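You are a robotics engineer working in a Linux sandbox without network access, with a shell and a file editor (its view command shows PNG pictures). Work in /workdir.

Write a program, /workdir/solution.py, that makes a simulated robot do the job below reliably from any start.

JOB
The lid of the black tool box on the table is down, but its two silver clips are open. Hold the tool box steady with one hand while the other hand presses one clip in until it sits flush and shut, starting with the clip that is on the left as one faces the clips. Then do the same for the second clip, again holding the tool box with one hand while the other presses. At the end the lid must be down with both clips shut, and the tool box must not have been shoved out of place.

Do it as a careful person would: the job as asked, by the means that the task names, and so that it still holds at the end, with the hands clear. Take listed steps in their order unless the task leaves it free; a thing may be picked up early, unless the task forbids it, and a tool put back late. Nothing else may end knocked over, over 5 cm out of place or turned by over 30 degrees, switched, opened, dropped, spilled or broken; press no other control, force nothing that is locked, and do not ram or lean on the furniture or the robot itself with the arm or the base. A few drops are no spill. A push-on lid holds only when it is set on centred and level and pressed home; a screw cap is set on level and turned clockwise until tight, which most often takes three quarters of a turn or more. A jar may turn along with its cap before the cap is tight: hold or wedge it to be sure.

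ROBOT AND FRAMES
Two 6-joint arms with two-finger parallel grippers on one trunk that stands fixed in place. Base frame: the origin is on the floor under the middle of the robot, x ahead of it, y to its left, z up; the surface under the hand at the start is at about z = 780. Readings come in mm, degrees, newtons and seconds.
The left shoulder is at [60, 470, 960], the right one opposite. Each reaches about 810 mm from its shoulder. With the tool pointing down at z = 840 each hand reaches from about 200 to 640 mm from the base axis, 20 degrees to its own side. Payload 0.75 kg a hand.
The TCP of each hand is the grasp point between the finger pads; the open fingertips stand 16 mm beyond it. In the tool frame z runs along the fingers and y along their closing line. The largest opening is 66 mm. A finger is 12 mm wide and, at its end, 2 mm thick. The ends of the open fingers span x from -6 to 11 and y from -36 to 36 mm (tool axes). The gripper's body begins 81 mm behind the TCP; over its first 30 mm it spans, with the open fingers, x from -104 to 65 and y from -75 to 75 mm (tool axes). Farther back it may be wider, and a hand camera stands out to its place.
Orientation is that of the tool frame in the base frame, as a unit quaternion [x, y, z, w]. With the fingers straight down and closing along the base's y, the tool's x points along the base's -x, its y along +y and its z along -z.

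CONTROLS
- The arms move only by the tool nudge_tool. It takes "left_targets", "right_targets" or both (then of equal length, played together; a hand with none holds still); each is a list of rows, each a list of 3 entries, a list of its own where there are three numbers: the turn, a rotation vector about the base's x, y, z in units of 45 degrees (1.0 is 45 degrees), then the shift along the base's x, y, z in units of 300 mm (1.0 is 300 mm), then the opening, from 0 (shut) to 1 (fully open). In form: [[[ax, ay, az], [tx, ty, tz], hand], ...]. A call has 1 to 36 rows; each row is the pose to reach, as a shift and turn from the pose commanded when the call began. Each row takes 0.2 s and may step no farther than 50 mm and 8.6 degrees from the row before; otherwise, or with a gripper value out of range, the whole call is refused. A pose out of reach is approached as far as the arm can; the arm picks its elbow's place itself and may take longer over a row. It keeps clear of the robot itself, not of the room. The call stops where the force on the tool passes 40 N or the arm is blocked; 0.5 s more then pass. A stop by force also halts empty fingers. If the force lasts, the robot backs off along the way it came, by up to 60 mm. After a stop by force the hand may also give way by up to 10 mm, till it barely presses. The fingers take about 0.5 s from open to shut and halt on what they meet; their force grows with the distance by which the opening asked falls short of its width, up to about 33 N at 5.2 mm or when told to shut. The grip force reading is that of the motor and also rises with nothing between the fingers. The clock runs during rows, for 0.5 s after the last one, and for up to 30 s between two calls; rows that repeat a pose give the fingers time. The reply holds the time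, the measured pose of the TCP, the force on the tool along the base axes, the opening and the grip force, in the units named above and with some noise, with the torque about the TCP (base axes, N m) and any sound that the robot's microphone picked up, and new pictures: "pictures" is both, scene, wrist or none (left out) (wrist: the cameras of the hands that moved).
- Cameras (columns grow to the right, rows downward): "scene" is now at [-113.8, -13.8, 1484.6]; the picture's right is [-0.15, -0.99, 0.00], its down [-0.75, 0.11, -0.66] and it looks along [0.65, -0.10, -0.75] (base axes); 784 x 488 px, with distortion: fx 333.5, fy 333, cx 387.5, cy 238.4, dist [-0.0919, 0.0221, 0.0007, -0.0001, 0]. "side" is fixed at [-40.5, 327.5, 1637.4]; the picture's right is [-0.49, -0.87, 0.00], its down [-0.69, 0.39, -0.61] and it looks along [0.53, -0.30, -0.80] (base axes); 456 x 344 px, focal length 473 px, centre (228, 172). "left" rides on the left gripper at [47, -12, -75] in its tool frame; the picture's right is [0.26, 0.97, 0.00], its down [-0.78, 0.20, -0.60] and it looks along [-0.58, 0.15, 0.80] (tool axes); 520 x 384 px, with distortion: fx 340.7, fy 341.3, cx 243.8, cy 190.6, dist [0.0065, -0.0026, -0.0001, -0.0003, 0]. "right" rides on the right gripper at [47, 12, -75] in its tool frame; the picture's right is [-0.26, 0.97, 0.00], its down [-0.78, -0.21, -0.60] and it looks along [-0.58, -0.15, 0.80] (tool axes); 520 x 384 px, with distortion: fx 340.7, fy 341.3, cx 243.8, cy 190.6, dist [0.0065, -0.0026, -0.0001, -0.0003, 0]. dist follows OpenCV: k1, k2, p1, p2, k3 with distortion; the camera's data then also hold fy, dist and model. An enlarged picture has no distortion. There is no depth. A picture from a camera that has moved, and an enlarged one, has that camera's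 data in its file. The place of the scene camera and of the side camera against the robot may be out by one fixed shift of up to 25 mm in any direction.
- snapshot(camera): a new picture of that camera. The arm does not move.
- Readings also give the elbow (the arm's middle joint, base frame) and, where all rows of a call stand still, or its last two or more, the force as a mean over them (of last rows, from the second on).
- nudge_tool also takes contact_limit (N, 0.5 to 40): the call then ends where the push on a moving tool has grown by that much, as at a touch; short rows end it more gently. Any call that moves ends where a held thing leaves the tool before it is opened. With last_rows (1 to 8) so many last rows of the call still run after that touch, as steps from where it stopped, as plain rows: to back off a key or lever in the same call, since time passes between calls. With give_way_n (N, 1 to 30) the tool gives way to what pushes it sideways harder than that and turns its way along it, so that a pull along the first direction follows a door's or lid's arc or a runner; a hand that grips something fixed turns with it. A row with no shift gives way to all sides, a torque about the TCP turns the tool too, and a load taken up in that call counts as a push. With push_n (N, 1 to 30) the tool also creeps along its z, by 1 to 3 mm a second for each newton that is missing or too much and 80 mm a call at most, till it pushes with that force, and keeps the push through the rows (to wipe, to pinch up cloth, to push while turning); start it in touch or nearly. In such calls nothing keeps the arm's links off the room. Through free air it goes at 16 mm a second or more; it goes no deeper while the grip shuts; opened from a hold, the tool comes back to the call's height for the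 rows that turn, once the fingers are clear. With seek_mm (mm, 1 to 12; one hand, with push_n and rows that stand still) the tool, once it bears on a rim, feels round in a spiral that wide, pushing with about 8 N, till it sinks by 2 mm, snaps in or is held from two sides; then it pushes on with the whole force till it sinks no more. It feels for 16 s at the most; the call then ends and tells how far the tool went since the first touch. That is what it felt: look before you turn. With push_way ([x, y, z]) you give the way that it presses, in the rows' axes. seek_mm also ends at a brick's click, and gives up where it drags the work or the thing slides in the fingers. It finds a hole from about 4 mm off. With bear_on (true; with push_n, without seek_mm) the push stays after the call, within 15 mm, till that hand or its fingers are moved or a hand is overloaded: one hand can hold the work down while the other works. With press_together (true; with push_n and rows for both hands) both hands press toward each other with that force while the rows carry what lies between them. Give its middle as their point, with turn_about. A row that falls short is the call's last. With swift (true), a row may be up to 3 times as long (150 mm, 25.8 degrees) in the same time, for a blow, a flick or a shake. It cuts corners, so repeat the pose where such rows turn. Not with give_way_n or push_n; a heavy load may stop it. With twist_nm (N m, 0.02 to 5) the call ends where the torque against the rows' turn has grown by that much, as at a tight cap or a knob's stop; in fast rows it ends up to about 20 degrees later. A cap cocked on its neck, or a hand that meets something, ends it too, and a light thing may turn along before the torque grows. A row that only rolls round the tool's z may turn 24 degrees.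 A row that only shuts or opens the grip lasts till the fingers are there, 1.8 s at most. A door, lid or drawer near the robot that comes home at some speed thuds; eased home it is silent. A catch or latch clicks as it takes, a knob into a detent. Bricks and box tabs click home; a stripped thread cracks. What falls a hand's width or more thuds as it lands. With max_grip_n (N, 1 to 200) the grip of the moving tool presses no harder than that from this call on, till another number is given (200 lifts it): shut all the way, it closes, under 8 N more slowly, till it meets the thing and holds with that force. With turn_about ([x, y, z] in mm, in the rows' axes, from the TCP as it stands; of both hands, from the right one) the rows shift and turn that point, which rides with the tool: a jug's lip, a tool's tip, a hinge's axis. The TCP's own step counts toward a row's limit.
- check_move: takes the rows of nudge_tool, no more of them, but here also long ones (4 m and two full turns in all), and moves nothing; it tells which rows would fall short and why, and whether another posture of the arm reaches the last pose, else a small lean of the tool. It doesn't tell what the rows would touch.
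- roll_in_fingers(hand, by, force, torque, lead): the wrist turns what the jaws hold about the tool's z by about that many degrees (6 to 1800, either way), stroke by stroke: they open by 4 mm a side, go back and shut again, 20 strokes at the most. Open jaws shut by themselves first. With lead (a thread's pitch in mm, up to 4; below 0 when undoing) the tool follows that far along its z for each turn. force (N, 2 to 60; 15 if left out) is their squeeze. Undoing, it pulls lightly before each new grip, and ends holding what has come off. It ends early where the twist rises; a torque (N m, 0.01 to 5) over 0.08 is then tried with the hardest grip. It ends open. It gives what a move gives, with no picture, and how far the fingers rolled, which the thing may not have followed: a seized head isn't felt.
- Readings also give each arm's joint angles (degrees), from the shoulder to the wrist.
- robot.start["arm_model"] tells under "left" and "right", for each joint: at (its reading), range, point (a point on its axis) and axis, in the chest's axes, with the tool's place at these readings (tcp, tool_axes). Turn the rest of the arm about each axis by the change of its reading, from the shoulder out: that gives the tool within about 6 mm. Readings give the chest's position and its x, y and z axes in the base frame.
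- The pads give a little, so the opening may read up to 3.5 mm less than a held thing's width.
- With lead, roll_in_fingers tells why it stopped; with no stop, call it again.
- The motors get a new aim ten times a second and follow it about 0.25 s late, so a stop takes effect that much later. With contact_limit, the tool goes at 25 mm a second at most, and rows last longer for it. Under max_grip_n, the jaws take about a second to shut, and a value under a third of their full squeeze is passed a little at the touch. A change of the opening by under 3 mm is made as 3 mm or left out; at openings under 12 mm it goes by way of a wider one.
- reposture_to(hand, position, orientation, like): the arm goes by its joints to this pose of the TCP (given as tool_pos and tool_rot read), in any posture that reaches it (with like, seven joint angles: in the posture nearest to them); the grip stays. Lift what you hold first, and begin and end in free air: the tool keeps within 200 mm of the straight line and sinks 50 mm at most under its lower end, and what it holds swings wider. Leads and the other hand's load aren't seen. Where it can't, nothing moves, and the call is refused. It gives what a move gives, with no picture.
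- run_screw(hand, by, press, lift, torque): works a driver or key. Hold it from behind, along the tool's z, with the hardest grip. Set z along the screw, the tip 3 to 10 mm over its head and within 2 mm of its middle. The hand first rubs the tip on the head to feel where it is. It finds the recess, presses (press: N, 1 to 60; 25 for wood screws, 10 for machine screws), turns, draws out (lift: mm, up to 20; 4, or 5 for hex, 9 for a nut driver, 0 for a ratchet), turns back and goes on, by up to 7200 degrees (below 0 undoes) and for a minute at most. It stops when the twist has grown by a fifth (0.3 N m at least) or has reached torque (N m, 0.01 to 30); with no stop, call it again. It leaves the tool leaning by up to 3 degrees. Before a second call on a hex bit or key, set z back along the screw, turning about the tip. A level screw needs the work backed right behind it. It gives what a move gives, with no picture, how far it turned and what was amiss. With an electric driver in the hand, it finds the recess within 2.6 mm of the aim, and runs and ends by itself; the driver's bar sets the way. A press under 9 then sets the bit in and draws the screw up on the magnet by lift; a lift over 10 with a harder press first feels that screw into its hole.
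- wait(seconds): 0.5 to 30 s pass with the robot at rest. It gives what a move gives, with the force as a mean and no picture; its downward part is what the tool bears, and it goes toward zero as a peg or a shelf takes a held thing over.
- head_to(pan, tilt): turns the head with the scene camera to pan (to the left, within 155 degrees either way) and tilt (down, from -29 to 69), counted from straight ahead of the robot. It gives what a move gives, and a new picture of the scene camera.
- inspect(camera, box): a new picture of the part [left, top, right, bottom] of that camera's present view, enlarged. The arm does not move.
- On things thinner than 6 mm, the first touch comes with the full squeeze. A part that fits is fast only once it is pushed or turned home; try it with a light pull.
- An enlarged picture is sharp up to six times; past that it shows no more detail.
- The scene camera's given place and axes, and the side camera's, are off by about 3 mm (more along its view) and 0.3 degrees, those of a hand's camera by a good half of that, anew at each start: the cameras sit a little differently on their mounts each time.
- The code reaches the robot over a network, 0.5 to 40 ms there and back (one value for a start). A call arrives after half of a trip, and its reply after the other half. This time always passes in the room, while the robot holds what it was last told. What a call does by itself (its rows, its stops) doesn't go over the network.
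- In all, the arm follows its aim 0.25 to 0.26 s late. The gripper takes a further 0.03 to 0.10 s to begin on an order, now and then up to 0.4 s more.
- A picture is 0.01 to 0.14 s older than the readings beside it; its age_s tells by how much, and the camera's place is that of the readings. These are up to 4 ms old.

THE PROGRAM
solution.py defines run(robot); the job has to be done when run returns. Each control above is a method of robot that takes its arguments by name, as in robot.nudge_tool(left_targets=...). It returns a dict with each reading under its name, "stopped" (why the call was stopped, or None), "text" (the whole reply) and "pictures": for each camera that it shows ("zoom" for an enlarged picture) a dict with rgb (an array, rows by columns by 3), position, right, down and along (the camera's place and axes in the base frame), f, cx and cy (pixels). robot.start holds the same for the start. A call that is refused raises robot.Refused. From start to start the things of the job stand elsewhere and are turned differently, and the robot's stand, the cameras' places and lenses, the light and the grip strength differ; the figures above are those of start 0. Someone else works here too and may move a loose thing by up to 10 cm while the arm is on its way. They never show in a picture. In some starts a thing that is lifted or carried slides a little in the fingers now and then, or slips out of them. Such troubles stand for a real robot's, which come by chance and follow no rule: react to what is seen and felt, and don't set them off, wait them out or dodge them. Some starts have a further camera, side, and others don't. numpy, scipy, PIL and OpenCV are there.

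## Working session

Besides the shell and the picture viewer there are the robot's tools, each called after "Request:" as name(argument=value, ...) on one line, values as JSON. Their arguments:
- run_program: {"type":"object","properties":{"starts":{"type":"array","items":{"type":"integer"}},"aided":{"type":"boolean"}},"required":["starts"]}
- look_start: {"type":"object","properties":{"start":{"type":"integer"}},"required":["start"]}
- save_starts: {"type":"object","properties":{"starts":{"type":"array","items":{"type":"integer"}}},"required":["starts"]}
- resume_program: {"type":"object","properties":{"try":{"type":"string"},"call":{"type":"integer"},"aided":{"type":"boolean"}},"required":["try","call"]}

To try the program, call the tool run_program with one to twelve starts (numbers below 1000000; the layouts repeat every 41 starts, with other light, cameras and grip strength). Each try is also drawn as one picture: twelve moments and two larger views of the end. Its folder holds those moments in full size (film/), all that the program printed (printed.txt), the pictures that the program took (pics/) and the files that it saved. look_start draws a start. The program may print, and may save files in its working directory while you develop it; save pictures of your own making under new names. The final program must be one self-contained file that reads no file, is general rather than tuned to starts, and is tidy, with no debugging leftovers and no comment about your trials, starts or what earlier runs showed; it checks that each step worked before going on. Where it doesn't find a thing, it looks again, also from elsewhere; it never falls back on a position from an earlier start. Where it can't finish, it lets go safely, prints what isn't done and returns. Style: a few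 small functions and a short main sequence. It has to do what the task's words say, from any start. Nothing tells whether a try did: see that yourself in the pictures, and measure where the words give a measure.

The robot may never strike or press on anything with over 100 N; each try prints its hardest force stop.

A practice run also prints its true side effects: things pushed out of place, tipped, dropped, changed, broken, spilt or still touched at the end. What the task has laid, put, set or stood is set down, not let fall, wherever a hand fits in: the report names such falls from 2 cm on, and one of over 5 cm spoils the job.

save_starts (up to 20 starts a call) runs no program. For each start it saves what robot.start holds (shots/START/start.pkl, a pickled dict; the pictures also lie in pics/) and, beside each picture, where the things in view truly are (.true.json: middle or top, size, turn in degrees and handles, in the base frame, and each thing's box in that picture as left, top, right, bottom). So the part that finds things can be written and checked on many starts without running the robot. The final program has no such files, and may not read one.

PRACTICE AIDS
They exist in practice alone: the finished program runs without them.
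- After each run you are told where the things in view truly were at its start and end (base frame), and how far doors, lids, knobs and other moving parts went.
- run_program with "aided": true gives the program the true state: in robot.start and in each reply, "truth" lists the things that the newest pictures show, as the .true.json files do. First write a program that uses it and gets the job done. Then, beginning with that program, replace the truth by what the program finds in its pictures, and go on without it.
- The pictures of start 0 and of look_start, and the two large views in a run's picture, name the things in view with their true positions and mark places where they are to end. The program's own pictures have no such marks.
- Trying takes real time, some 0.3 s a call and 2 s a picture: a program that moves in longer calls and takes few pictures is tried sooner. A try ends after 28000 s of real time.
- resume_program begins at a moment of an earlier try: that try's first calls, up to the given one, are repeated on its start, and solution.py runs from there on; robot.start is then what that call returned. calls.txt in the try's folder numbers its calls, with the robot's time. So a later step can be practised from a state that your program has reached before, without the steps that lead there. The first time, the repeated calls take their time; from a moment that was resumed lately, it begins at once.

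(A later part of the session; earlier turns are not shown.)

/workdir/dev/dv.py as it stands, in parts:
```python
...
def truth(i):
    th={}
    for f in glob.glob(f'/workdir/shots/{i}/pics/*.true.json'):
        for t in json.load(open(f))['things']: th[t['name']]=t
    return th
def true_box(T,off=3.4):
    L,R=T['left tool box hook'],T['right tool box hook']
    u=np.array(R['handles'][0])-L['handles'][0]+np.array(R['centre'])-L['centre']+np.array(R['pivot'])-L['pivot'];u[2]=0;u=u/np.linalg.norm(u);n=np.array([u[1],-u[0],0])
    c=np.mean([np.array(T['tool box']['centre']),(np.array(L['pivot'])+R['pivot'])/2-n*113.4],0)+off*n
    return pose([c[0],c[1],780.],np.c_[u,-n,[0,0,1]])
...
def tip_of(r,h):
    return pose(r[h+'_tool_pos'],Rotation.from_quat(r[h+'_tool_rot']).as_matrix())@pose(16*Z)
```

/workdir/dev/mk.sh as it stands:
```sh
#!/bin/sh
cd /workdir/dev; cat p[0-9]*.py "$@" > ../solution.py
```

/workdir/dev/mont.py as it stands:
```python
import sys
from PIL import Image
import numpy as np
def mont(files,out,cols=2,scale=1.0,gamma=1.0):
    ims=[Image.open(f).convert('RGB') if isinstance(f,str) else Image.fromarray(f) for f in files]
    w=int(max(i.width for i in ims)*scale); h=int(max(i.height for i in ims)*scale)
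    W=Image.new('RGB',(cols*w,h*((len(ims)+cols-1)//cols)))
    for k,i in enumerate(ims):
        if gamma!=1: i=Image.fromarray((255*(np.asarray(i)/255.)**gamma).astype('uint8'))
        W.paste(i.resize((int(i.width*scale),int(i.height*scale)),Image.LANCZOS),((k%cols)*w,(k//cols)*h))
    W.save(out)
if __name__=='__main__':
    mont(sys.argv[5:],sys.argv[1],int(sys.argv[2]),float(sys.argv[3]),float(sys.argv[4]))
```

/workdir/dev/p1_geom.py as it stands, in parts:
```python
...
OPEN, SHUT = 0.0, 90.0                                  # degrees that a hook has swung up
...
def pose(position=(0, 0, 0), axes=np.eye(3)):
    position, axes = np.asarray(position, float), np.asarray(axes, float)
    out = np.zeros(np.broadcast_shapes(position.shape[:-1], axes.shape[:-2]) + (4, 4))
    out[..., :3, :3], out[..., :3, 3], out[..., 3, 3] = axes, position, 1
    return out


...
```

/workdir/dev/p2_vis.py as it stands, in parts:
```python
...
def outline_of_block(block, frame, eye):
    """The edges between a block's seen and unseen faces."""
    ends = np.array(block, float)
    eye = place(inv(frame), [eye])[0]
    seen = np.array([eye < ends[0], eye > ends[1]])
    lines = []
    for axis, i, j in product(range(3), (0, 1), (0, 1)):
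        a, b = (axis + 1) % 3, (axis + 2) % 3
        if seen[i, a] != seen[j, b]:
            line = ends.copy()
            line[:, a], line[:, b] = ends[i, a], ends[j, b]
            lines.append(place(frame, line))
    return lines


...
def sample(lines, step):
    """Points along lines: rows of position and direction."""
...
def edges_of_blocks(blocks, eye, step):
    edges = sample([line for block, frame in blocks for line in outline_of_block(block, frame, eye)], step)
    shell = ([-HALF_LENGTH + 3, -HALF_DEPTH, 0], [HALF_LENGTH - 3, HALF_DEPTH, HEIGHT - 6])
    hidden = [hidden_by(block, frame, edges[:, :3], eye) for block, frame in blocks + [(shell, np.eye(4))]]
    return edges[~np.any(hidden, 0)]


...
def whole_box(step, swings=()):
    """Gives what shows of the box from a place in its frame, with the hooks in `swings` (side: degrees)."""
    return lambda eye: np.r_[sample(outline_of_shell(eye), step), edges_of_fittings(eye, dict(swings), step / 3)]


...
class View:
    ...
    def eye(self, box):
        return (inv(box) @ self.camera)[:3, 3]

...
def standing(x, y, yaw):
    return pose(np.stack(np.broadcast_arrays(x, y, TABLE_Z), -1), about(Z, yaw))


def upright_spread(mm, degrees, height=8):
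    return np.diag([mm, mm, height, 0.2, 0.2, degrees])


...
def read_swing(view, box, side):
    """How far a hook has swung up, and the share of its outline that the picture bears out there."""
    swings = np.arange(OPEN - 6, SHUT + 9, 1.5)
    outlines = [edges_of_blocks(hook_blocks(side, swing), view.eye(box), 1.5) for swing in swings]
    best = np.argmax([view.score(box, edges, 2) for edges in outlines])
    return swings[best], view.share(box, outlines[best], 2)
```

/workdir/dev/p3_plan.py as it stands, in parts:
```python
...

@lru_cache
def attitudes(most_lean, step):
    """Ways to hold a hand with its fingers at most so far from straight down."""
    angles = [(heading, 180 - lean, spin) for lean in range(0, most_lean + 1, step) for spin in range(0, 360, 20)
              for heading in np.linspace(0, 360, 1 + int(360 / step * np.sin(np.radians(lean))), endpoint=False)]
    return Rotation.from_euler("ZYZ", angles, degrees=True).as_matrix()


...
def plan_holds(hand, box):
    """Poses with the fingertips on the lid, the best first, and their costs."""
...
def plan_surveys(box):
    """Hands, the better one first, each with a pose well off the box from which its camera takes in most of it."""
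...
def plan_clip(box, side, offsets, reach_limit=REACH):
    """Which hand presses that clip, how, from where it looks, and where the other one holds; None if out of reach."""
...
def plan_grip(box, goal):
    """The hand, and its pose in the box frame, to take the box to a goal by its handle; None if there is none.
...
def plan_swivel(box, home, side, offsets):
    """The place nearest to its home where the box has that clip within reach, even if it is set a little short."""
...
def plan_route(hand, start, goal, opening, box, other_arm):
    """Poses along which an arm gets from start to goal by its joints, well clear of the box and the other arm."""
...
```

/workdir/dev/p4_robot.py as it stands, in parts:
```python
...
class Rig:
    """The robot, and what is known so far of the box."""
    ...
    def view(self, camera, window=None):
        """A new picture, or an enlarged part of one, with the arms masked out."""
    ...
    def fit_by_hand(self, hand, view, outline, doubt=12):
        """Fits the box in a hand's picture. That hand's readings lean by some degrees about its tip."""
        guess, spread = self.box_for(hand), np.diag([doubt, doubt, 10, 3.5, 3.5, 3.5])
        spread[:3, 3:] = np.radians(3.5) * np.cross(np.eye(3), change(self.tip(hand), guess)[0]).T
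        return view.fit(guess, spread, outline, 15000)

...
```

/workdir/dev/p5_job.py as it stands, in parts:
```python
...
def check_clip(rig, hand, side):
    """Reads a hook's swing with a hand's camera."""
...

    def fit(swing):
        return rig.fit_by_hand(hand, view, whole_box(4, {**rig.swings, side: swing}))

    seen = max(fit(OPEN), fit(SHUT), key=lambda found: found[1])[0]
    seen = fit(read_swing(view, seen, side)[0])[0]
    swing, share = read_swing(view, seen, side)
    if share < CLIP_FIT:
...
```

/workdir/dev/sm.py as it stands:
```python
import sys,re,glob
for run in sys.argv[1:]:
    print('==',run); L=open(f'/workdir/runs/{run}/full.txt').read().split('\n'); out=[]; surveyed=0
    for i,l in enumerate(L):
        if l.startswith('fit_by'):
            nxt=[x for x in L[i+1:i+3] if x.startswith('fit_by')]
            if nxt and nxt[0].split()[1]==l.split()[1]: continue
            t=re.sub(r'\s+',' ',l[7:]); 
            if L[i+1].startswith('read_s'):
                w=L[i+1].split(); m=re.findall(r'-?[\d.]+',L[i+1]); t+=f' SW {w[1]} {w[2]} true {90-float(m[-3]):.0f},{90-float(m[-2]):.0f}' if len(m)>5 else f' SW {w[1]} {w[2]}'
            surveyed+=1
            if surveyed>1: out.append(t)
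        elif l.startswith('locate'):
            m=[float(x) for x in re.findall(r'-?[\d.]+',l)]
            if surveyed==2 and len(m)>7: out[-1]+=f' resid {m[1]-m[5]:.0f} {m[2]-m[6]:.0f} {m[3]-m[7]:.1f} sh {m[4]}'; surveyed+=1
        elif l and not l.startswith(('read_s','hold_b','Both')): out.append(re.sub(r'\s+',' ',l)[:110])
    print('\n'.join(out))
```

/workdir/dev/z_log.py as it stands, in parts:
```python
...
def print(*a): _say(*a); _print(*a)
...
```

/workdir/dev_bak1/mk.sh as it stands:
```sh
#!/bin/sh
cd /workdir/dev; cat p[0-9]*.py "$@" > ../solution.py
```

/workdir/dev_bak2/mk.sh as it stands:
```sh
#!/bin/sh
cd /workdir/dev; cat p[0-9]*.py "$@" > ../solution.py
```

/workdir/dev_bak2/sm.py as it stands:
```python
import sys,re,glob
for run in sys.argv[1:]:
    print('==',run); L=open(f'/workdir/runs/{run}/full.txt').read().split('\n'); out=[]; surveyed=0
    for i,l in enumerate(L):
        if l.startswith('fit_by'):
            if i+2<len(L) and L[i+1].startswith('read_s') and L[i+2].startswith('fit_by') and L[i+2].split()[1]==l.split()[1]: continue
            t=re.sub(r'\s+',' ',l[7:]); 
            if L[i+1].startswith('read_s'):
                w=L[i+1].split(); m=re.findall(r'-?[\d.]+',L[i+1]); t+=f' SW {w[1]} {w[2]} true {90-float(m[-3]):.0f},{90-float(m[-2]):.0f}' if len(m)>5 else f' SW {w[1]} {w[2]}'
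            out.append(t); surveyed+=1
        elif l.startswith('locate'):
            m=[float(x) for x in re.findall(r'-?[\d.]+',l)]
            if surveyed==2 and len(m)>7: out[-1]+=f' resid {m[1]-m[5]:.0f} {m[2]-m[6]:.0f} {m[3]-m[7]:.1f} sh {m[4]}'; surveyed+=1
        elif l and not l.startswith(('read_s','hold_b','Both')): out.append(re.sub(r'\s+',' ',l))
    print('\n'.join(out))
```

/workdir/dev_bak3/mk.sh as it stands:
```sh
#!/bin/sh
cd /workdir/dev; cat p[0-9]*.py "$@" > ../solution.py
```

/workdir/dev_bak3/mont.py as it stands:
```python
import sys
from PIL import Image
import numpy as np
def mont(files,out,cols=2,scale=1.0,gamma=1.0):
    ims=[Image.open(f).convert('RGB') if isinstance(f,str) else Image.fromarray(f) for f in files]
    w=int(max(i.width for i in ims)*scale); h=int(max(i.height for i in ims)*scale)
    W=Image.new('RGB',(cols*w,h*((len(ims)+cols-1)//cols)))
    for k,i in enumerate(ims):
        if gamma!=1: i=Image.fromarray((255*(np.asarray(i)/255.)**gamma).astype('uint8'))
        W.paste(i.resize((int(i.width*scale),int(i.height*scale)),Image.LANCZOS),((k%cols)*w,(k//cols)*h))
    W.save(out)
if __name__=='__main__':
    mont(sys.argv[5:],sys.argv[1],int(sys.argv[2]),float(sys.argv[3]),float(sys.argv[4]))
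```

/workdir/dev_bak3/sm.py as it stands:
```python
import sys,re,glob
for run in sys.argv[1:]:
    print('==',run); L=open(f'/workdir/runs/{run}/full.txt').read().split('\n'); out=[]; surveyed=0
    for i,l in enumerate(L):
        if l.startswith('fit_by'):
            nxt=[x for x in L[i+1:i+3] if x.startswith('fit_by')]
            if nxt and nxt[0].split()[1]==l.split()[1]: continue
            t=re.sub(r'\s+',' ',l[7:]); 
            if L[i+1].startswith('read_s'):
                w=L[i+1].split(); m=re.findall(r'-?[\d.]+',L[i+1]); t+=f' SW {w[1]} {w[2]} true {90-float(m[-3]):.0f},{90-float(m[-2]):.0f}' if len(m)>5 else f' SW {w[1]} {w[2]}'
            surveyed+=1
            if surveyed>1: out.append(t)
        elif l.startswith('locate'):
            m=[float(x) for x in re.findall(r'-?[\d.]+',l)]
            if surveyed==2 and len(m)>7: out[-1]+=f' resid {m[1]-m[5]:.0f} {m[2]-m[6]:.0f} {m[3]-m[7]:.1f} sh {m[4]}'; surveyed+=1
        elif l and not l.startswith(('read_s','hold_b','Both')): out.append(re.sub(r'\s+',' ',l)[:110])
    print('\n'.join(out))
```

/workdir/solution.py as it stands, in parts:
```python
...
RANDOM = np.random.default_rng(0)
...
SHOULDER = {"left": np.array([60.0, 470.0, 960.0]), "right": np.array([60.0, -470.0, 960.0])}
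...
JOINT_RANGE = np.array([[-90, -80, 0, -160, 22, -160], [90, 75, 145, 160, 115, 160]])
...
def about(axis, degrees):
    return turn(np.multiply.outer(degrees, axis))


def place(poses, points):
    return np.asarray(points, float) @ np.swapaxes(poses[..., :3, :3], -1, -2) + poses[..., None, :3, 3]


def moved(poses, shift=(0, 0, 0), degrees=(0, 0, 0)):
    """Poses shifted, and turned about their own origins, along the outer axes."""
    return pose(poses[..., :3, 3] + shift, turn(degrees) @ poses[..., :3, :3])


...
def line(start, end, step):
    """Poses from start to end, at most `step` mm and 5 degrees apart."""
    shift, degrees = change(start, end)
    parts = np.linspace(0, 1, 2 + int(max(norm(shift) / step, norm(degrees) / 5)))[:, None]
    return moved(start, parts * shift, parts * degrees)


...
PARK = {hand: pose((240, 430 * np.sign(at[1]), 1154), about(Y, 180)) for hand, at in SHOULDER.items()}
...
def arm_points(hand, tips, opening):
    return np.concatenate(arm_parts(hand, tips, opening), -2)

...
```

```bash
cd /workdir/dev; python3 sm.py 028_start41 028_start94 028_start44; cat ../runs/028_start41/full.txt | head -20
```

```text
== 028_start41
#30 left 0.59 [-13.1 -6.5 -11.7] [ 4.5 -2.1 -1.8] SW 0.0 0.63 true 0,0
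sweep #48 False [-11.3 -0.7 -28.8]
#56 left 0.30 [-19. -2.2 -13.8] [ 3. -2.2 -0.3] SW 91.5 0.23 true 72,0
shutting the left clip: the clip is not in sight
#78 left 0.54 [-14.1 -2.8 -12.2] [ 3. -2.5 -2. ] SW 72.0 0.61 true 72,0
sweep #89 True [-1.9 0.4 -1.5]
#97 left 0.53 [-14. -7.1 -11. ] [ 4.3 -1.8 -0.8] SW 90.0 0.58 true 90,0
press left c72 z[-3.3 8.5 -4.1] x[ 1.5 -3.8 -9.1] r552
#119 left 0.58 [-16.8 -1. -9.4] [ 4.3 -2.4 -2.9] SW 0.0 0.67 true 90,0
sweep #135 True [ 1.8 0.8 -1.7]
#143 left 0.56 [ -9.7 1.3 -10.2] [ 3.2 -3.3 -3.6] SW 90.0 0.62 true 90,90
press left c45 z[ 0. 8.7 -5. ] x[8.7 2.5 4.3] r337
== 028_start94
#28 left 0.64 [ 3.6 3.6 -5.6] [1.5 0.3 0.5] SW 0.0 0.66 true 0,0
sweep #47 True [-0.7 -0.6 -2.4]
#56 left 0.63 [ 3.2 3.5 -6.2] [1.5 0.1 0.7] SW 90.0 0.62 true 90,0
press left c30 z[ 3.1 8.1 -5. ] x[ 9.5 -2.7 1.5] r358
#77 left 0.55 [ 0.1 0.9 -7.1] [2.9 0.1 1.2] SW 0.0 0.52 true 90,0
sweep #98 True [-1.4 1.5 0.3]
#107 left 0.57 [17.2 7.6 -8.1] [ 2.3 -0.2 -1.8] SW 90.0 0.54 true 90,90
press left c76 z[ 5.6 7.2 -4.1] x[ 3.2 -6.4 -7. ] r354
#124 right 0.75 [-3.4 -4.7 1.7] [ 0.5 -0.3 -1.3]
take_h right [-6.8 0. -7.3] [-0.2 -0.3 2.4] 10.0
== 028_start44
plan_s [422.5 -64.3 72.7] [-34.6 -20. -33. ]
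#22 right 0.75 [-4.3 1.9 4.9] [ 0.2 1. -2.8]
take_h right [ 6.8 0. -7.3] [-2.8 3.4 -3. ] 11.6 resid 3 0 -0.1 sh 0.71
#102 right 0.57 [-3.2 3.3 -5.3] [-4. 3.4 -0.5] SW 0.0 0.62 true 0,0
sweep #118 True [-0.1 -0.6 2.6]
#126 right 0.53 [-3.1 3.6 -5.2] [-3.9 3.5 -0.6] SW 90.0 0.57 true 90,0
press right c96 z[ 5. 6.3 -5.9] x[-2.2 7.5 6.2] r573
plan_s [457.1 -44.3 117.7] [ 0. 0. 12.]
#142 left 0.61 [-0.3 -1. 3. ] [-1.8 1.8 1.3]
take_h left [-6.8 -2. -7. ] [-1. 1.7 8.9] 11.2
#231 left 0.50 [2. 1.4 6.9] [-1.4 1.7 0.6] SW 0.0 0.57 true 90,0
sweep #248 True [ 1. 0.3 -1.6]
#256 left 0.46 [ 3.2 2.3 10.1] [-0. 0.8 1.4] SW 90.0 0.51 true 90,90
press left c86 z[-5.4 6. -5.9] x[1.7 7.7 6.2] r562
#271 right 0.68 [-5.8 4.3 1.3] [ 0.4 -0.1 -2.8]
take_h right [ 6.8 -2. -7. ] [-3.3 6.8 -2.5] 11.6
locate #9 [465.   22.4 170.4] 0.66 [(452.0, 33.0, 170.0), 90.0, 90.0, -0.0]
locate #12 [465.   22.4 170.4] 0.66 [(452.0, 33.0, 170.0), 90.0, 90.0, -0.0]
fit_by #13 left 0.65 [-12.4  14.2   2.9] [ 1.3 -3.3 -1.4]
fit_by #13 left 0.54 [-10.6  12.9  -0.1] [ 1.1 -3.4 -1.4]
locate #16 [456.7  32.7 170.4] 0.65 [(452.0, 33.0, 170.0), 90.0, 90.0, -0.0]
locate #21 [456.5  32.2 170.3] 0.68 [(452.0, 33.0, 170.0), 90.0, 90.0, -0.0]
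locate #25 [456.4  32.1 170.2] 0.67 [(452.0, 33.0, 170.0), 90.0, 90.0, -0.0]
hold_b right [100.  52.] [3.8 6.5 5.8]
locate #29 [456.5  32.  170.3] 0.66 [(453.0, 34.0, 170.0), 90.0, 90.0, -0.0]
fit_by #30 left 0.59 [-13.1  -6.5 -11.7] [ 4.5 -2.1 -1.8]
fit_by #30 left 0.27 [-14.    1.5 -15.2] [ 2.5 -2.8 -3.9]
read_s 0.0 0.63 [(453.0, 34.0, 170.0), 90.0, 90.0, -0.0]
fit_by #30 left 0.59 [-13.1  -6.5 -11.7] [ 4.5 -2.1 -1.8]
read_s 0.0 0.63 [(453.0, 34.0, 170.0), 90.0, 90.0, -0.0]
sweep #48 False [-11.3  -0.7 -28.8]
fit_by #56 left 0.24 [-13.  -10.  -12.7] [ 3.7 -2.1 -0.9]
fit_by #56 left 0.30 [-19.   -2.8 -14.1] [ 2.7 -2.2 -0.2]
read_s 91.5 0.24 [(454.0, 33.0, 170.0), 17.9, 90.0, -0.0]
fit_by #56 left 0.30 [-19.   -2.2 -13.8] [ 3.  -2.2 -0.3]
read_s 91.5 0.23 [(454.0, 33.0, 170.0), 17.9, 90.0, -0.0]
```

View /workdir/runs/028_start41/film.png

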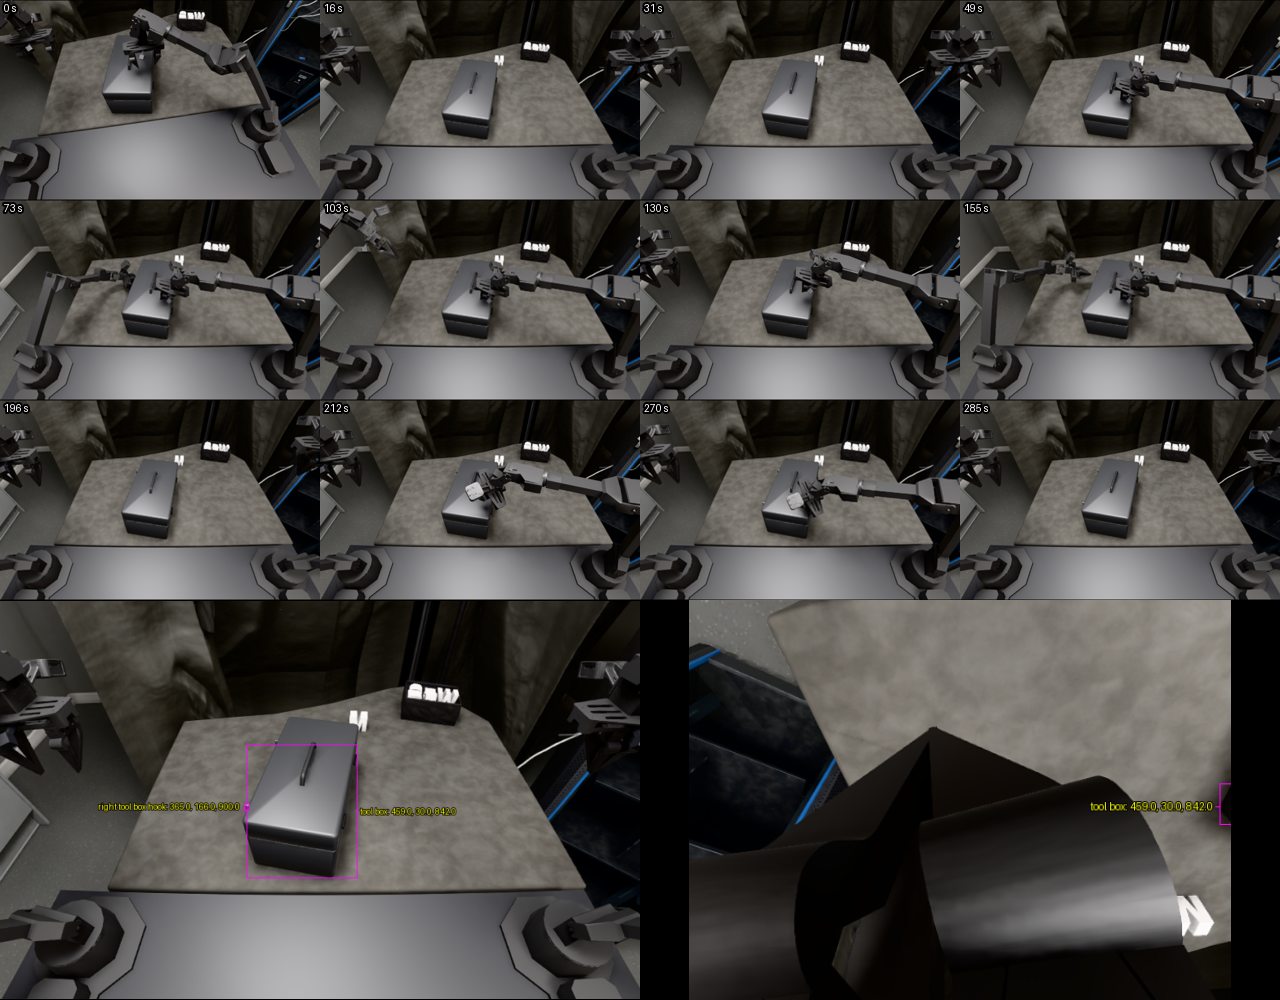

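```bash
cd /workdir/dev; cat t14.py; cat t8.py; cat t30.py | head -40; cat dv.py | head -50; python3 t14.py 028_start41 left 30 57
```

```text
from dv import *
# trace of a hand in the box frame: run hand first last
run,h,a,b=sys.argv[1],sys.argv[2],int(sys.argv[3]),int(sys.argv[4])
LOG=pickle.load(open(f'/workdir/runs/{run}/log.pkl','rb'))
prev=None
for k,(c,ar,r,op,sw,box,shift,reading) in enumerate(LOG):
    n=k+2
    t=tip_of(reading,h)
    if a<=n<=b:
        if c!='nudge_tool': print(n,c,ar.get('camera'))
        else:
            hh='left' if 'left_targets' in ar else 'right'; rows=ar[hh+'_targets']; R=box[:3,:3]
            T={x['name'][:1]+x['name'][-1:]:x.get('now',x['centre'][:2]) for x in r.get('truth',[]) if 'tool box' in x['name']}
            print(n,hh[0],len(rows),'cmd',np.array(rows[-1][1])*300@R,np.array(rows[-1][0])*45@R,'got',change(prev,t)[0]@R,change(prev,t)[1]@R,'at',(inv(box)@t)[:3,3],'F',np.array(reading[h+'_wrist_force'])@R,'w',reading[h+'_grip_width'],'P%s'%ar['push_n'] if 'push_n' in ar else '',list(T.values())[1:3] or '')
    prev=t
from dv import *
def views(run,cams=("left","right")):
    LOG=pickle.load(open(f'/workdir/runs/{run}/log.pkl','rb'))
    for k,(c,a,r,op,sw,box,shift,reading) in enumerate(LOG):
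        if c=='snapshot' and a['camera'] in cams:
            class Fake:
                class Refused(Exception): pass
                start=reading
            h=a['camera']; f=Fake(); f.snapshot=lambda **k:r; rig=Rig(f); rig.box=box; rig.opening=op; rig.swings=sw; rig.scene_shift=shift
            yield rig,h,rig.view(h),r
if __name__=='__main__':
    ims=[]
    for spec in sys.argv[1:]:
        run,*idx=spec.split(':')
        for k,(rig,h,v,r) in enumerate(views(run)):
            if idx and str(k) not in idx: continue
            try: seen=rig.fit_by_hand(h,v,*((lid_alone,20) if v.eye(rig.box)[2]>330 and abs(v.eye(rig.box)[1])<260 else (whole_box(4,rig.swings),)))[0]
            except Trouble: seen=None
            ims.append(show(v,seen,rig.swings,5,edges=False,extra=rig.box))
    mont(ims,'../pics/m.png',3)
from dv import *
run,h,a,b=sys.argv[1],sys.argv[2],int(sys.argv[3]),int(sys.argv[4])
LOG=pickle.load(open(f'/workdir/runs/{run}/log.pkl','rb'))
for k,(c,ar,r,op,sw,box,shift,reading) in enumerate(LOG):
    n=k+2
    if a<=n<=b:
        q,re=inverse(h,tip_of(reading,h)); print(n,c[:5],q,round(re),np.array(reading[h+'_joint angles']),'F',np.array(reading[h+'_wrist_force']),reading['time_s'])
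import pickle,json,glob,time,sys
exec(''.join(open(f'/workdir/dev/{f}').read() for f in sorted(__import__('os').listdir('/workdir/dev')) if f[0]=='p' and f[1].isdigit() and f.endswith('.py')))
from mont import mont
np.set_printoptions(precision=1,suppress=True,linewidth=170)
def truth(i):
    th={}
    for f in glob.glob(f'/workdir/shots/{i}/pics/*.true.json'):
        for t in json.load(open(f))['things']: th[t['name']]=t
    return th
def true_box(T,off=3.4):
    L,R=T['left tool box hook'],T['right tool box hook']
    u=np.array(R['handles'][0])-L['handles'][0]+np.array(R['centre'])-L['centre']+np.array(R['pivot'])-L['pivot'];u[2]=0;u=u/np.linalg.norm(u);n=np.array([u[1],-u[0],0])
    c=np.mean([np.array(T['tool box']['centre']),(np.array(L['pivot'])+R['pivot'])/2-n*113.4],0)+off*n
    return pose([c[0],c[1],780.],np.c_[u,-n,[0,0,1]])
def edges_of_box(eye,swings,step): return whole_box(step,swings)(eye)
def show(v,box=None,swings={-1:0,1:0},step=8,edges=True,extra=None):
    im=(255*(v.rgb/255.)**.6).astype('uint8'); im[~v.free]//=2
    if edges: im[v.edge]=(0,255,0)
    for b,col in((extra,(80,80,255)),(box,(255,0,0))):
        if b is None: continue
        P=place(inv(v.camera)@b,edges_of_box(v.eye(b),swings,step)[:,:3])
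        for q in v.pixels(P[P[:,2]>30]): cv2.circle(im,tuple(np.round(q*16).astype(int)),18,col,-1,cv2.LINE_AA,4)
    return im
def tip_of(r,h):
    return pose(r[h+'_tool_pos'],Rotation.from_quat(r[h+'_tool_rot']).as_matrix())@pose(16*Z)
30 snapshot left
31 l 3 cmd [0. 0. 0.] [0. 0. 0.] got [-0.6  0.3  3.6] [-0.1  0.5 -0.1] at [-103.7 -163.   111.1] F [-10.    1.4  -8.2] w 0.0  [90.0, 90.0]
32 l 8 cmd [-38.5  26.7 -82.9] [-5.2  1.2 -0.3] got [-35.   23.8 -66.2] [-4.9  2.8 -0.3] at [-138.6 -139.2   44.9] F [19.6 -2.8  5.8] w 0.0  [90.0, 90.0]
33 l 1 cmd [-5.   2.4  0.4] [-0.2 -0.3  0.2] got [-5.7  3.1  0.7] [-0.4 -0.  -0.1] at [-144.3 -136.    45.6] F [20.3 -2.8  5.6] w 0.0  [90.0, 90.0]
34 l 1 cmd [ 0.7  7.3 -8.4] [ 0.2 -0.2  0.3] got [ 0.5  6.6 -7.9] [-0.  -0.5  0.4] at [-143.8 -129.4   37.8] F [14.2 -2.6  5.9] w 0.0  [90.0, 90.0]
35 l 2 cmd [ 0.1 12.6 -0.6] [ 0.2  0.2 -0.1] got [ 0.9 13.5 -0.2] [ 0.5  0.5 -0.2] at [-142.9 -115.8   37.5] F [12.6 -2.5  5.3] w 0.0  [90.0, 90.0]
36 l 2 cmd [-0.8 12.1 -0.2] [-0.2 -0.2  0.1] got [ 0.2 12.1 -0.9] [-0.1  0.1 -0. ] at [-142.7 -103.7   36.6] F [19.2 -5.   7.2] w 0.0  [90.0, 90.0]
37 l 2 cmd [-5.   0.7 35.1] [0.3 1.8 0.1] got [-0.4 -0.3  5. ] [-0.4 -1.2  0.2] at [-143.2 -104.    41.6] F [ 1.4  0.9 -8.5] w 0.0  [89.7, 90.0]
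38 l 2 cmd [ 3.2 -0.4  1.5] [ 0.2  0.1 -0. ] got [-0.4  0.3  3.1] [0.2 0.6 0. ] at [-143.6 -103.8   44.7] F [-24.4   4.  -11.2] w 0.0  [85.3, 90.0]
39 l 1 cmd [-0.  -0.   3.5] [ 0.2  0.4 -0. ] got [-0.5 -0.2  3.7] [0.2 0.1 0.2] at [-144.1 -103.9   48.3] F [-18.2   3.9 -11.5] w 0.0  [79.3, 90.0]
40 l 2 cmd [ -4.8  -2.5 -15.2] [-0.2 -1.  -0. ] got [-3.4 -0.3  5.5] [ 0.1  1.  -0.2] at [-147.5 -104.3   53.9] F [20.1 -3.2  2.7] w 0.0  [68.5, 90.0]
41 l 1 cmd [-5.   0.5  4.1] [-0.1 -0.7 -0. ] got [-5.9 -0.6  7.3] [ 0.  -0.5 -0.2] at [-153.3 -104.9   61.2] F [25.1 -4.1  4.5] w 0.0  [50.3, 90.0]
42 l 2 cmd [-2.5  5.  27.2] [ 0.2  1.9 -0.1] got [-0.6 -0.1  0.8] [-0.5 -0.1 -0. ] at [-153.9 -104.9   62. ] F [11.1 -4.2 -7.2] w 0.0  [48.1, 90.0]
43 l 2 cmd [ 3.6  0.6 -2.5] [ 0.3 -0.8  0.2] got [-0.   0.1  0.3] [ 0.3 -0.4  0.4] at [-154.  -104.8   62.3] F [-18.8  -0.7 -10. ] w 0.0  [47.1, 90.0]
44 l 1 cmd [0.5 1.  9.2] [ 0.1  0.4 -0.1] got [-0.1 -0.   1.9] [ 0.2 -0.3  0.1] at [-154.  -104.8   64.2] F [-21.7   0.6 -12.9] w 0.0  [42.9, 90.0]
45 l 1 cmd [0.6 1.1 7.3] [-0.   0.7 -0.3] got [ 1.  -0.2  5. ] [-0.3  0.5 -0.2] at [-153.  -105.1   69.2] F [-24.7   0.9 -14.2] w 0.0  [33.2, 90.0]
46 l 1 cmd [1.1 1.3 9.1] [ 0.2  0.2 -0.1] got [1.  0.  1.3] [-0.2 -0.4  0.1] at [-152.  -105.    70.5] F [-19.7  -1.  -16.1] w 0.0  [29.3, 90.0]
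47 l 1 cmd [0.1 1.2 7.7] [ 0.4  0.6 -0.2] got [0.1 0.5 1.2] [ 0.2  0.3 -0.2] at [-151.8 -104.6   71.7] F [-31.6   1.4 -20. ] w 0.0  [27.7, 90.0]
48 l 1 cmd [-0.1  0.8  6.6] [0.3 0.3 0. ] got [ 0.7  0.1 -0. ] [ 0.3 -0.8  0.2] at [-151.2 -104.4   71.6] F [-16.4  -0.2 -21.3] w 0.0  [26.9, 90.0]
49 l 2 cmd [ -8.5 -11.3 -18.6] [-0.2 -1.3  0.3] got [-7.  -0.9 14.7] [ 1.   1.4 -0.1] at [-158.2 -105.4   86.3] F [ 4.9 -0.4 -5.5] w 0.0  [17.9, 90.0]
50 l 2 cmd [ -1.2  -6.9 -14.3] [-1.  -1.4  0.1] got [-2.2 -5.7  1.8] [-0.3 -0.1 -0.2] at [-160.4 -111.1   88.2] F [17.7 -2.5  1.2] w 0.0  [17.9, 90.0]
51 l 2 cmd [  1.1  -1.3 -16.2] [-0.7 -1.4  0.2] got [ 0.4 -1.4 -8. ] [-0.7 -0.7  0.2] at [-160.  -112.4   80.1] F [21.9 -4.1  4.7] w 0.0  [17.9, 90.0]
52 l 1 cmd [ 0.7 -0.  -8.4] [-0.1 -0.7 -0. ] got [ 0.4 -0.5 -8.8] [-0.1 -0.7 -0.1] at [-159.6 -112.9   71.3] F [22.1 -2.   4.7] w 0.0  [17.9, 90.0]
53 l 3 cmd [ -0.2 -20.2  18.3] [0.2 1.3 0. ] got [ -1.  -19.   -2.6] [ 0.1 -0.7  0.2] at [-160.5 -131.8   68.8] F [-21.8   3.   -7.3] w 0.0  [17.9, 90.0]
54 l 7 cmd [ 57.4 -32.1  37.7] [ 5.  -1.2  0.1] got [ 55.9 -31.9  41.7] [ 4.7 -0.8  0.2] at [-104.6 -163.7  110.4] F [-19.7   2.5  -7.6] w 0.0  [17.9, 90.0]
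55 l 3 cmd [0. 0. 0.] [0. 0. 0.] got [ 0.9 -0.3  0.7] [ 0.1 -0.1  0. ] at [-103.7 -164.   111.1] F [-14.2   1.4  -6.6] w 66.0  [17.9, 90.0]
56 snapshot left
57 l 24 cmd [ 230.3 -100.4  254.1] [-23.6 -32.6  14.5] got [ 220.5 -106.6  266.6] [-23.3 -31.2  13.8] at [ 116.8 -270.7  377.7] F [-13.3  -1.4   7.1] w 66.0  [18.0, 90.0]
```

```bash
cd /workdir/dev; python3 - <<'E'
s=open('p5_job.py').read()
old="""    def fit(swing):
        return rig.fit_by_hand(hand, view, whole_box(4, {**rig.swings, side: swing}))

    seen = max(fit(OPEN), fit(SHUT), key=lambda found: found[1])[0]
    seen = fit(read_swing(view, seen, side)[0])[0]
"""
new="""    @lru_cache
    def fit(swing):
        return rig.fit_by_hand(hand, view, whole_box(4, {**rig.swings, side: swing}))

    fits = [fit(read_swing(view, fit(swing)[0], side)[0]) for swing in (OPEN, 45, 69, SHUT)]
    seen = max(fits, key=lambda found: found[1])[0]
"""
assert old in s
open('p5_job.py','w').write(s.replace(old,new))
E
cat > t46.py <<'E'
# re-read every clip picture of some runs; list those with a part-way hook or a mismatch
from dv import *
import dv
only=sys.argv[1]=='mid'
for run in sys.argv[2:]:
    try: LOG=pickle.load(open(f'{run}/log.pkl','rb'))
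    except Exception as e: continue
    T={}
    for k,e in enumerate(LOG):
        if len(e)!=8: break
        c,a,r,op,sw,box,shift,reading=e
        for t in r.get('truth',[]):
            if 'hook' in t['name']: T[-1 if t['name'][0]=='l' else 1]=90-t['now']
        if c=='snapshot' and a['camera']!='scene' and box is not None:
            h=a['camera']; tp=(inv(box)@tip_of(reading,h))[:3,3]
            if tp[2]>200 and abs(tp[0])<90 or tp[2]>260: continue
            side=1 if (inv(box)@tip_of(reading,h)@pose(60*Z))[0,3]>0 else -1
            if side not in T or (only and not 6<T[side]<87): continue
            class Fake:
                class Refused(Exception): pass
                start=reading
            f=Fake(); f.snapshot=lambda **k:r; rig=Rig(f); rig.box=rig.home=box; rig.opening=op; rig.swings=dict(sw); rig.front_seen=True
            S=[]; rs=dv.read_swing
            def w(*a): S.append(rs(*a)); return S[-1]
            dv.read_swing=w; t0=time.process_time()
            try: check_clip(rig,h,side); ok='ok'
            except Trouble: ok='NO'
            dv.read_swing=rs
            print(run[-14:],k+2,h[0],side,f'true {T[side]:.0f}',ok,[(float(a),round(float(b),2)) for a,b in S],f'{time.process_time()-t0:.0f}s','!!' if abs(S[-1][0]-T[side])>4 else '',flush=True)
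E
export OMP_NUM_THREADS=1; (python3 t46.py mid ../runs/028* ../runs/026* ../runs/024* > /tmp/a.txt 2>&1 &  python3 t46.py mid ../runs/023* ../runs/020* ../runs/01[6-9]* > /tmp/b.txt 2>&1; wait); cat /tmp/a.txt /tmp/b.txt
```

```text
ns/028_start41 56 l -1 true 72 ok [(72.0, 0.44), (72.0, 0.58), (70.5, 0.56), (87.0, 0.22), (72.0, 0.62)] 15s 
ns/028_start41 78 l -1 true 72 ok [(0.0, 0.38), (72.0, 0.44), (70.5, 0.55), (72.0, 0.45), (72.0, 0.6)] 13s 
ns/026_start92 154 r 1 true 57 ok [(57.0, 0.49), (57.0, 0.6), (67.5, 0.51), (57.0, 0.52), (57.0, 0.6)] 13s 
ns/016_start23 144 l -1 true 68 ok [(69.0, 0.45), (69.0, 0.44), (69.0, 0.6), (69.0, 0.46), (69.0, 0.6)] 11s 
ns/016_start23 191 l -1 true 74 ok [(75.0, 0.46), (75.0, 0.46), (70.5, 0.5), (75.0, 0.46), (75.0, 0.56)] 13s 
ns/017_start24 127 r 1 true 70 ok [(69.0, 0.39), (69.0, 0.37), (69.0, 0.55), (70.5, 0.41), (70.5, 0.56)] 13s 
```

```bash
cd /workdir/dev; export OMP_NUM_THREADS=1; (timeout 560 python3 t46.py all ../runs/028* > /tmp/a.txt 2>&1 &  timeout 560 python3 t46.py all ../runs/026* > /tmp/b.txt 2>&1; wait); cat /tmp/a.txt /tmp/b.txt | wc -l; cat /tmp/a.txt /tmp/b.txt | grep -E '!!|NO'; cat /tmp/a.txt /tmp/b.txt | sed -E 's/.*true ([0-9-]+).*\(([0-9.-]+), ([0-9.]+)\)\] .*/\1 \2 \3/' | sort | awk '{k=$1" "$2; n[k]++; if(!(k in m)||$3<m[k])m[k]=$3} END{for(k in n)print k,n[k],m[k]}' | sort
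```

```text
90
ns/026_start85 20 r -1 true 0 NO [(-6.0, 0.0), (-6.0, 0.0), (-6.0, 0.0), (-6.0, 0.0), (-6.0, 0.0)] 4s !!
0 -1.5 2 0.57
0 -6.0 1 0.0
0 0.0 33 0.46
0 1.5 10 0.52
0 3.0 1 0.59
57 57.0 1 0.6
72 72.0 2 0.6
90 87.0 1 0.61
90 88.5 6 0.51
90 90.0 30 0.4
90 91.5 3 0.44
```

```bash
cd /workdir/dev; ls ../shots | tr '\n' ' '; python3 - <<'E'
from dv import *
for i in range(31):
    try: T=truth(i); B=true_box(T)
    except Exception as e: print(i,'-'); continue
    print(i,[(n,*np.round((inv(B)@[*t['centre'],1])[:3]).astype(int).tolist(),) for n,t in T.items() if 'tool box' not in n])
E
```

```text
0 1 10 100 102 103 105 108 109 11 110 111 112 12 13 14 15 16 17 18 19 2 20 21 22 23 24 25 26 27 28 29 3 30 4 5 6 7 8 82 83 85 88 9 90 91 92 93 96 97 98 0 []
1 []
2 []
3 []
4 []
5 []
6 []
7 []
8 []
9 []
10 []
11 []
12 []
13 []
14 []
15 []
16 []
17 []
18 []
19 []
20 []
21 []
22 []
23 []
24 []
25 []
26 []
27 []
28 [('swing handle', 410, 650, 387)]
29 []
30 []
```

```bash
cd /workdir/dev; ./mk.sh; python3 - <<'E'
import ast,re,collections
src=open('/workdir/solution.py').read(); t=ast.parse(src)
defs=set()
for n in ast.walk(t):
    if isinstance(n,(ast.FunctionDef,ast.ClassDef)): defs.add(n.name)
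    if isinstance(n,(ast.Import,ast.ImportFrom)): defs|={(a.asname or a.name) for a in n.names}
for n in t.body:
    if isinstance(n,ast.Assign): defs|={x.id for y in n.targets for x in ast.walk(y) if isinstance(x,ast.Name)}
for d in sorted(defs):
    if len(re.findall(r'\b'+d+r'\b',src))<2: print('unused',d)
for n in ast.walk(t):
    if isinstance(n,ast.FunctionDef):
        st={x.id for x in ast.walk(n) if isinstance(x,ast.Name) and isinstance(x.ctx,ast.Store)}|{a.arg for a in n.args.args}
        ld={x.id for x in ast.walk(n) if isinstance(x,ast.Name) and isinstance(x.ctx,ast.Load)}
        if st-ld-{'_','self'}: print(n.name,st-ld)
        if n.end_lineno-n.lineno>22: print('long',n.name,n.end_lineno-n.lineno)
        if st&defs: print('shadow',n.name,st&defs)
for a in set(re.findall(r'self\.(\w+)',src)):
    if len(re.findall(r'\.'+a+r'\b',src))<2: print('attr',a)
for i,l in enumerate(src.split('\n'),1):
    if len(l)>120: print(i,len(l),l)
print(len(src.split('\n')))
E
```

```text
shadow forward {'joints'}
shadow outline_of_rod {'eye'}
shadow outline_of_block {'line', 'eye'}
shadow outline_of_shell {'eye'}
shadow hidden_by {'eye'}
shadow edges_of_blocks {'line', 'eye'}
shadow edges_of_fittings {'eye'}
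shadow lid_alone {'eye'}
shadow search_table {'view'}
shadow face_the_right_way {'view'}
shadow read_swing {'view'}
shadow strain {'joints'}
shadow plan_clip {'plan', 'view'}
shadow find_box {'share', 'view'}
shadow take_handle {'view'}
shadow slide_box {'plan'}
shadow check_clip {'share', 'view'}
shadow look_at_clip {'plan'}
shadow press {'plan', 'tip'}
shadow shut_clip {'plan'}
shadow withdraw {'tip'}
shadow window {'pixels'}
shadow match {'pixels'}
shadow follow {'joints'}
shadow sweep {'tip'}
shadow view {'window'}
shadow locate {'share', 'view'}
shadow fit_by_hand {'view'}
shadow learn {'tip'}
shadow see_lid {'share', 'view'}
attr find_edges
340 125         """For each pose and edge point: where it is, its normal, the way to the nearest like edge, and that one's weight."""
425 122     fits = [view.fit(box, upright_spread(8, 2), whole_box(10), 100) for _, box in sorted(found, key=lambda f: -f[0])[:12]]
618 128     vias = ends + RANDOM.normal((0, -14, 0, 0, 0, 0), (7, 12, 14, 10, 12, 8), (150, 2, 6)) * RANDOM.uniform(0, 1.6, (150, 2, 1))
684 122         """Takes a hand along poses, the first of which is where it is. A joint that turns back first takes up its lag."""
1057
```

```bash
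cd /workdir/dev; python3 - <<'E'
def sub(f,*pairs):
    s=open(f).read()
    for a,b in pairs:
        assert s.count(a)==1,(f,a)
        s=s.replace(a,b)
    open(f,'w').write(s)
sub('p2_vis.py',
("""            line = ends.copy()
            line[:, a], line[:, b] = ends[i, a], ends[j, b]
            lines.append(place(frame, line))
""","""            edge = ends.copy()
            edge[:, a], edge[:, b] = ends[i, a], ends[j, b]
            lines.append(place(frame, edge))
"""),
("sample([line for block, frame in blocks for line in outline_of_block","sample([edge for block, frame in blocks for edge in outline_of_block"),
('"""For each pose and edge point: where it is, its normal, the way to the nearest like edge, and that one\'s weight."""',
 '"""For each pose and edge point: its place, normal, way to the nearest like edge, visibility and weight."""'),
("""    fits = [view.fit(box, upright_spread(8, 2), whole_box(10), 100) for _, box in sorted(found, key=lambda f: -f[0])[:12]]
""","""    found.sort(key=lambda candidate: -candidate[0])
    fits = [view.fit(box, upright_spread(8, 2), whole_box(10), 100) for _, box in found[:12]]
"""))
sub('p3_plan.py',
("""    vias = ends + RANDOM.normal((0, -14, 0, 0, 0, 0), (7, 12, 14, 10, 12, 8), (150, 2, 6)) * RANDOM.uniform(0, 1.6, (150, 2, 1))
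    vias = np.clip(vias, JOINT_RANGE[0] + 30 * np.eye(6)[2], JOINT_RANGE[1])
    corners = np.concatenate([np.tile(ends[0], (150, 1, 1)), vias, np.tile(ends[1], (150, 1, 1))], 1)
""","""    count = 150
    detours = RANDOM.normal((0, -14, 0, 0, 0, 0), (7, 12, 14, 10, 12, 8), (count, 2, 6))
    vias = ends + detours * RANDOM.uniform(0, 1.6, (count, 2, 1))
    vias = np.clip(vias, JOINT_RANGE[0] + 30 * np.eye(6)[2], JOINT_RANGE[1])
    corners = np.concatenate([np.tile(ends[0], (count, 1, 1)), vias, np.tile(ends[1], (count, 1, 1))], 1)
"""))
sub('p4_robot.py',
('"""Takes a hand along poses, the first of which is where it is. A joint that turns back first takes up its lag."""',
 '"""Takes a hand along poses that begin where it is. A joint that turns back first takes up its lag."""'))
E
./mk.sh; awk 'length>120' ../solution.py; python3 - <<'E'
from dv import *
# edge cases: empty candidate sets must give None / Trouble, not a crash
far=standing(1500,0,0); O={h:0*X for h in SHOULDER}
print(plan_clip(far,-1,O), plan_grip(far,moved(far,10*X)), plan_surveys(far), plan_holds('left',far)[0].shape)
B=standing(450,0,0)
try: plan_route('left',PARK['left'],moved(B@pose(100*Z,about(Y,180))),0,B,arm_points('left',PARK['left'],0)); print('route')
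except Trouble as e: print(e)
try: plan_swivel(far,far,-1,O)
except Trouble as e: print(e)
E
grep -n -i -E "truth|pickle|open\(|print" ../solution.py
```

```text
None None [] (0, 4, 4)
the left arm has no free way
the clip is out of both hands' reach
1046:            print(f"{what}: {trouble}")
1059:    print("Not done: " + ", ".join(left_over) if left_over else "Both clips are shut and the box is in its place.")
```

```bash
cd /workdir/dev; ./mk.sh z_log.py; rm -rf ../dev_bak3; cp -r /workdir/dev /workdir/dev_bak3
```

```text
(no output)
```

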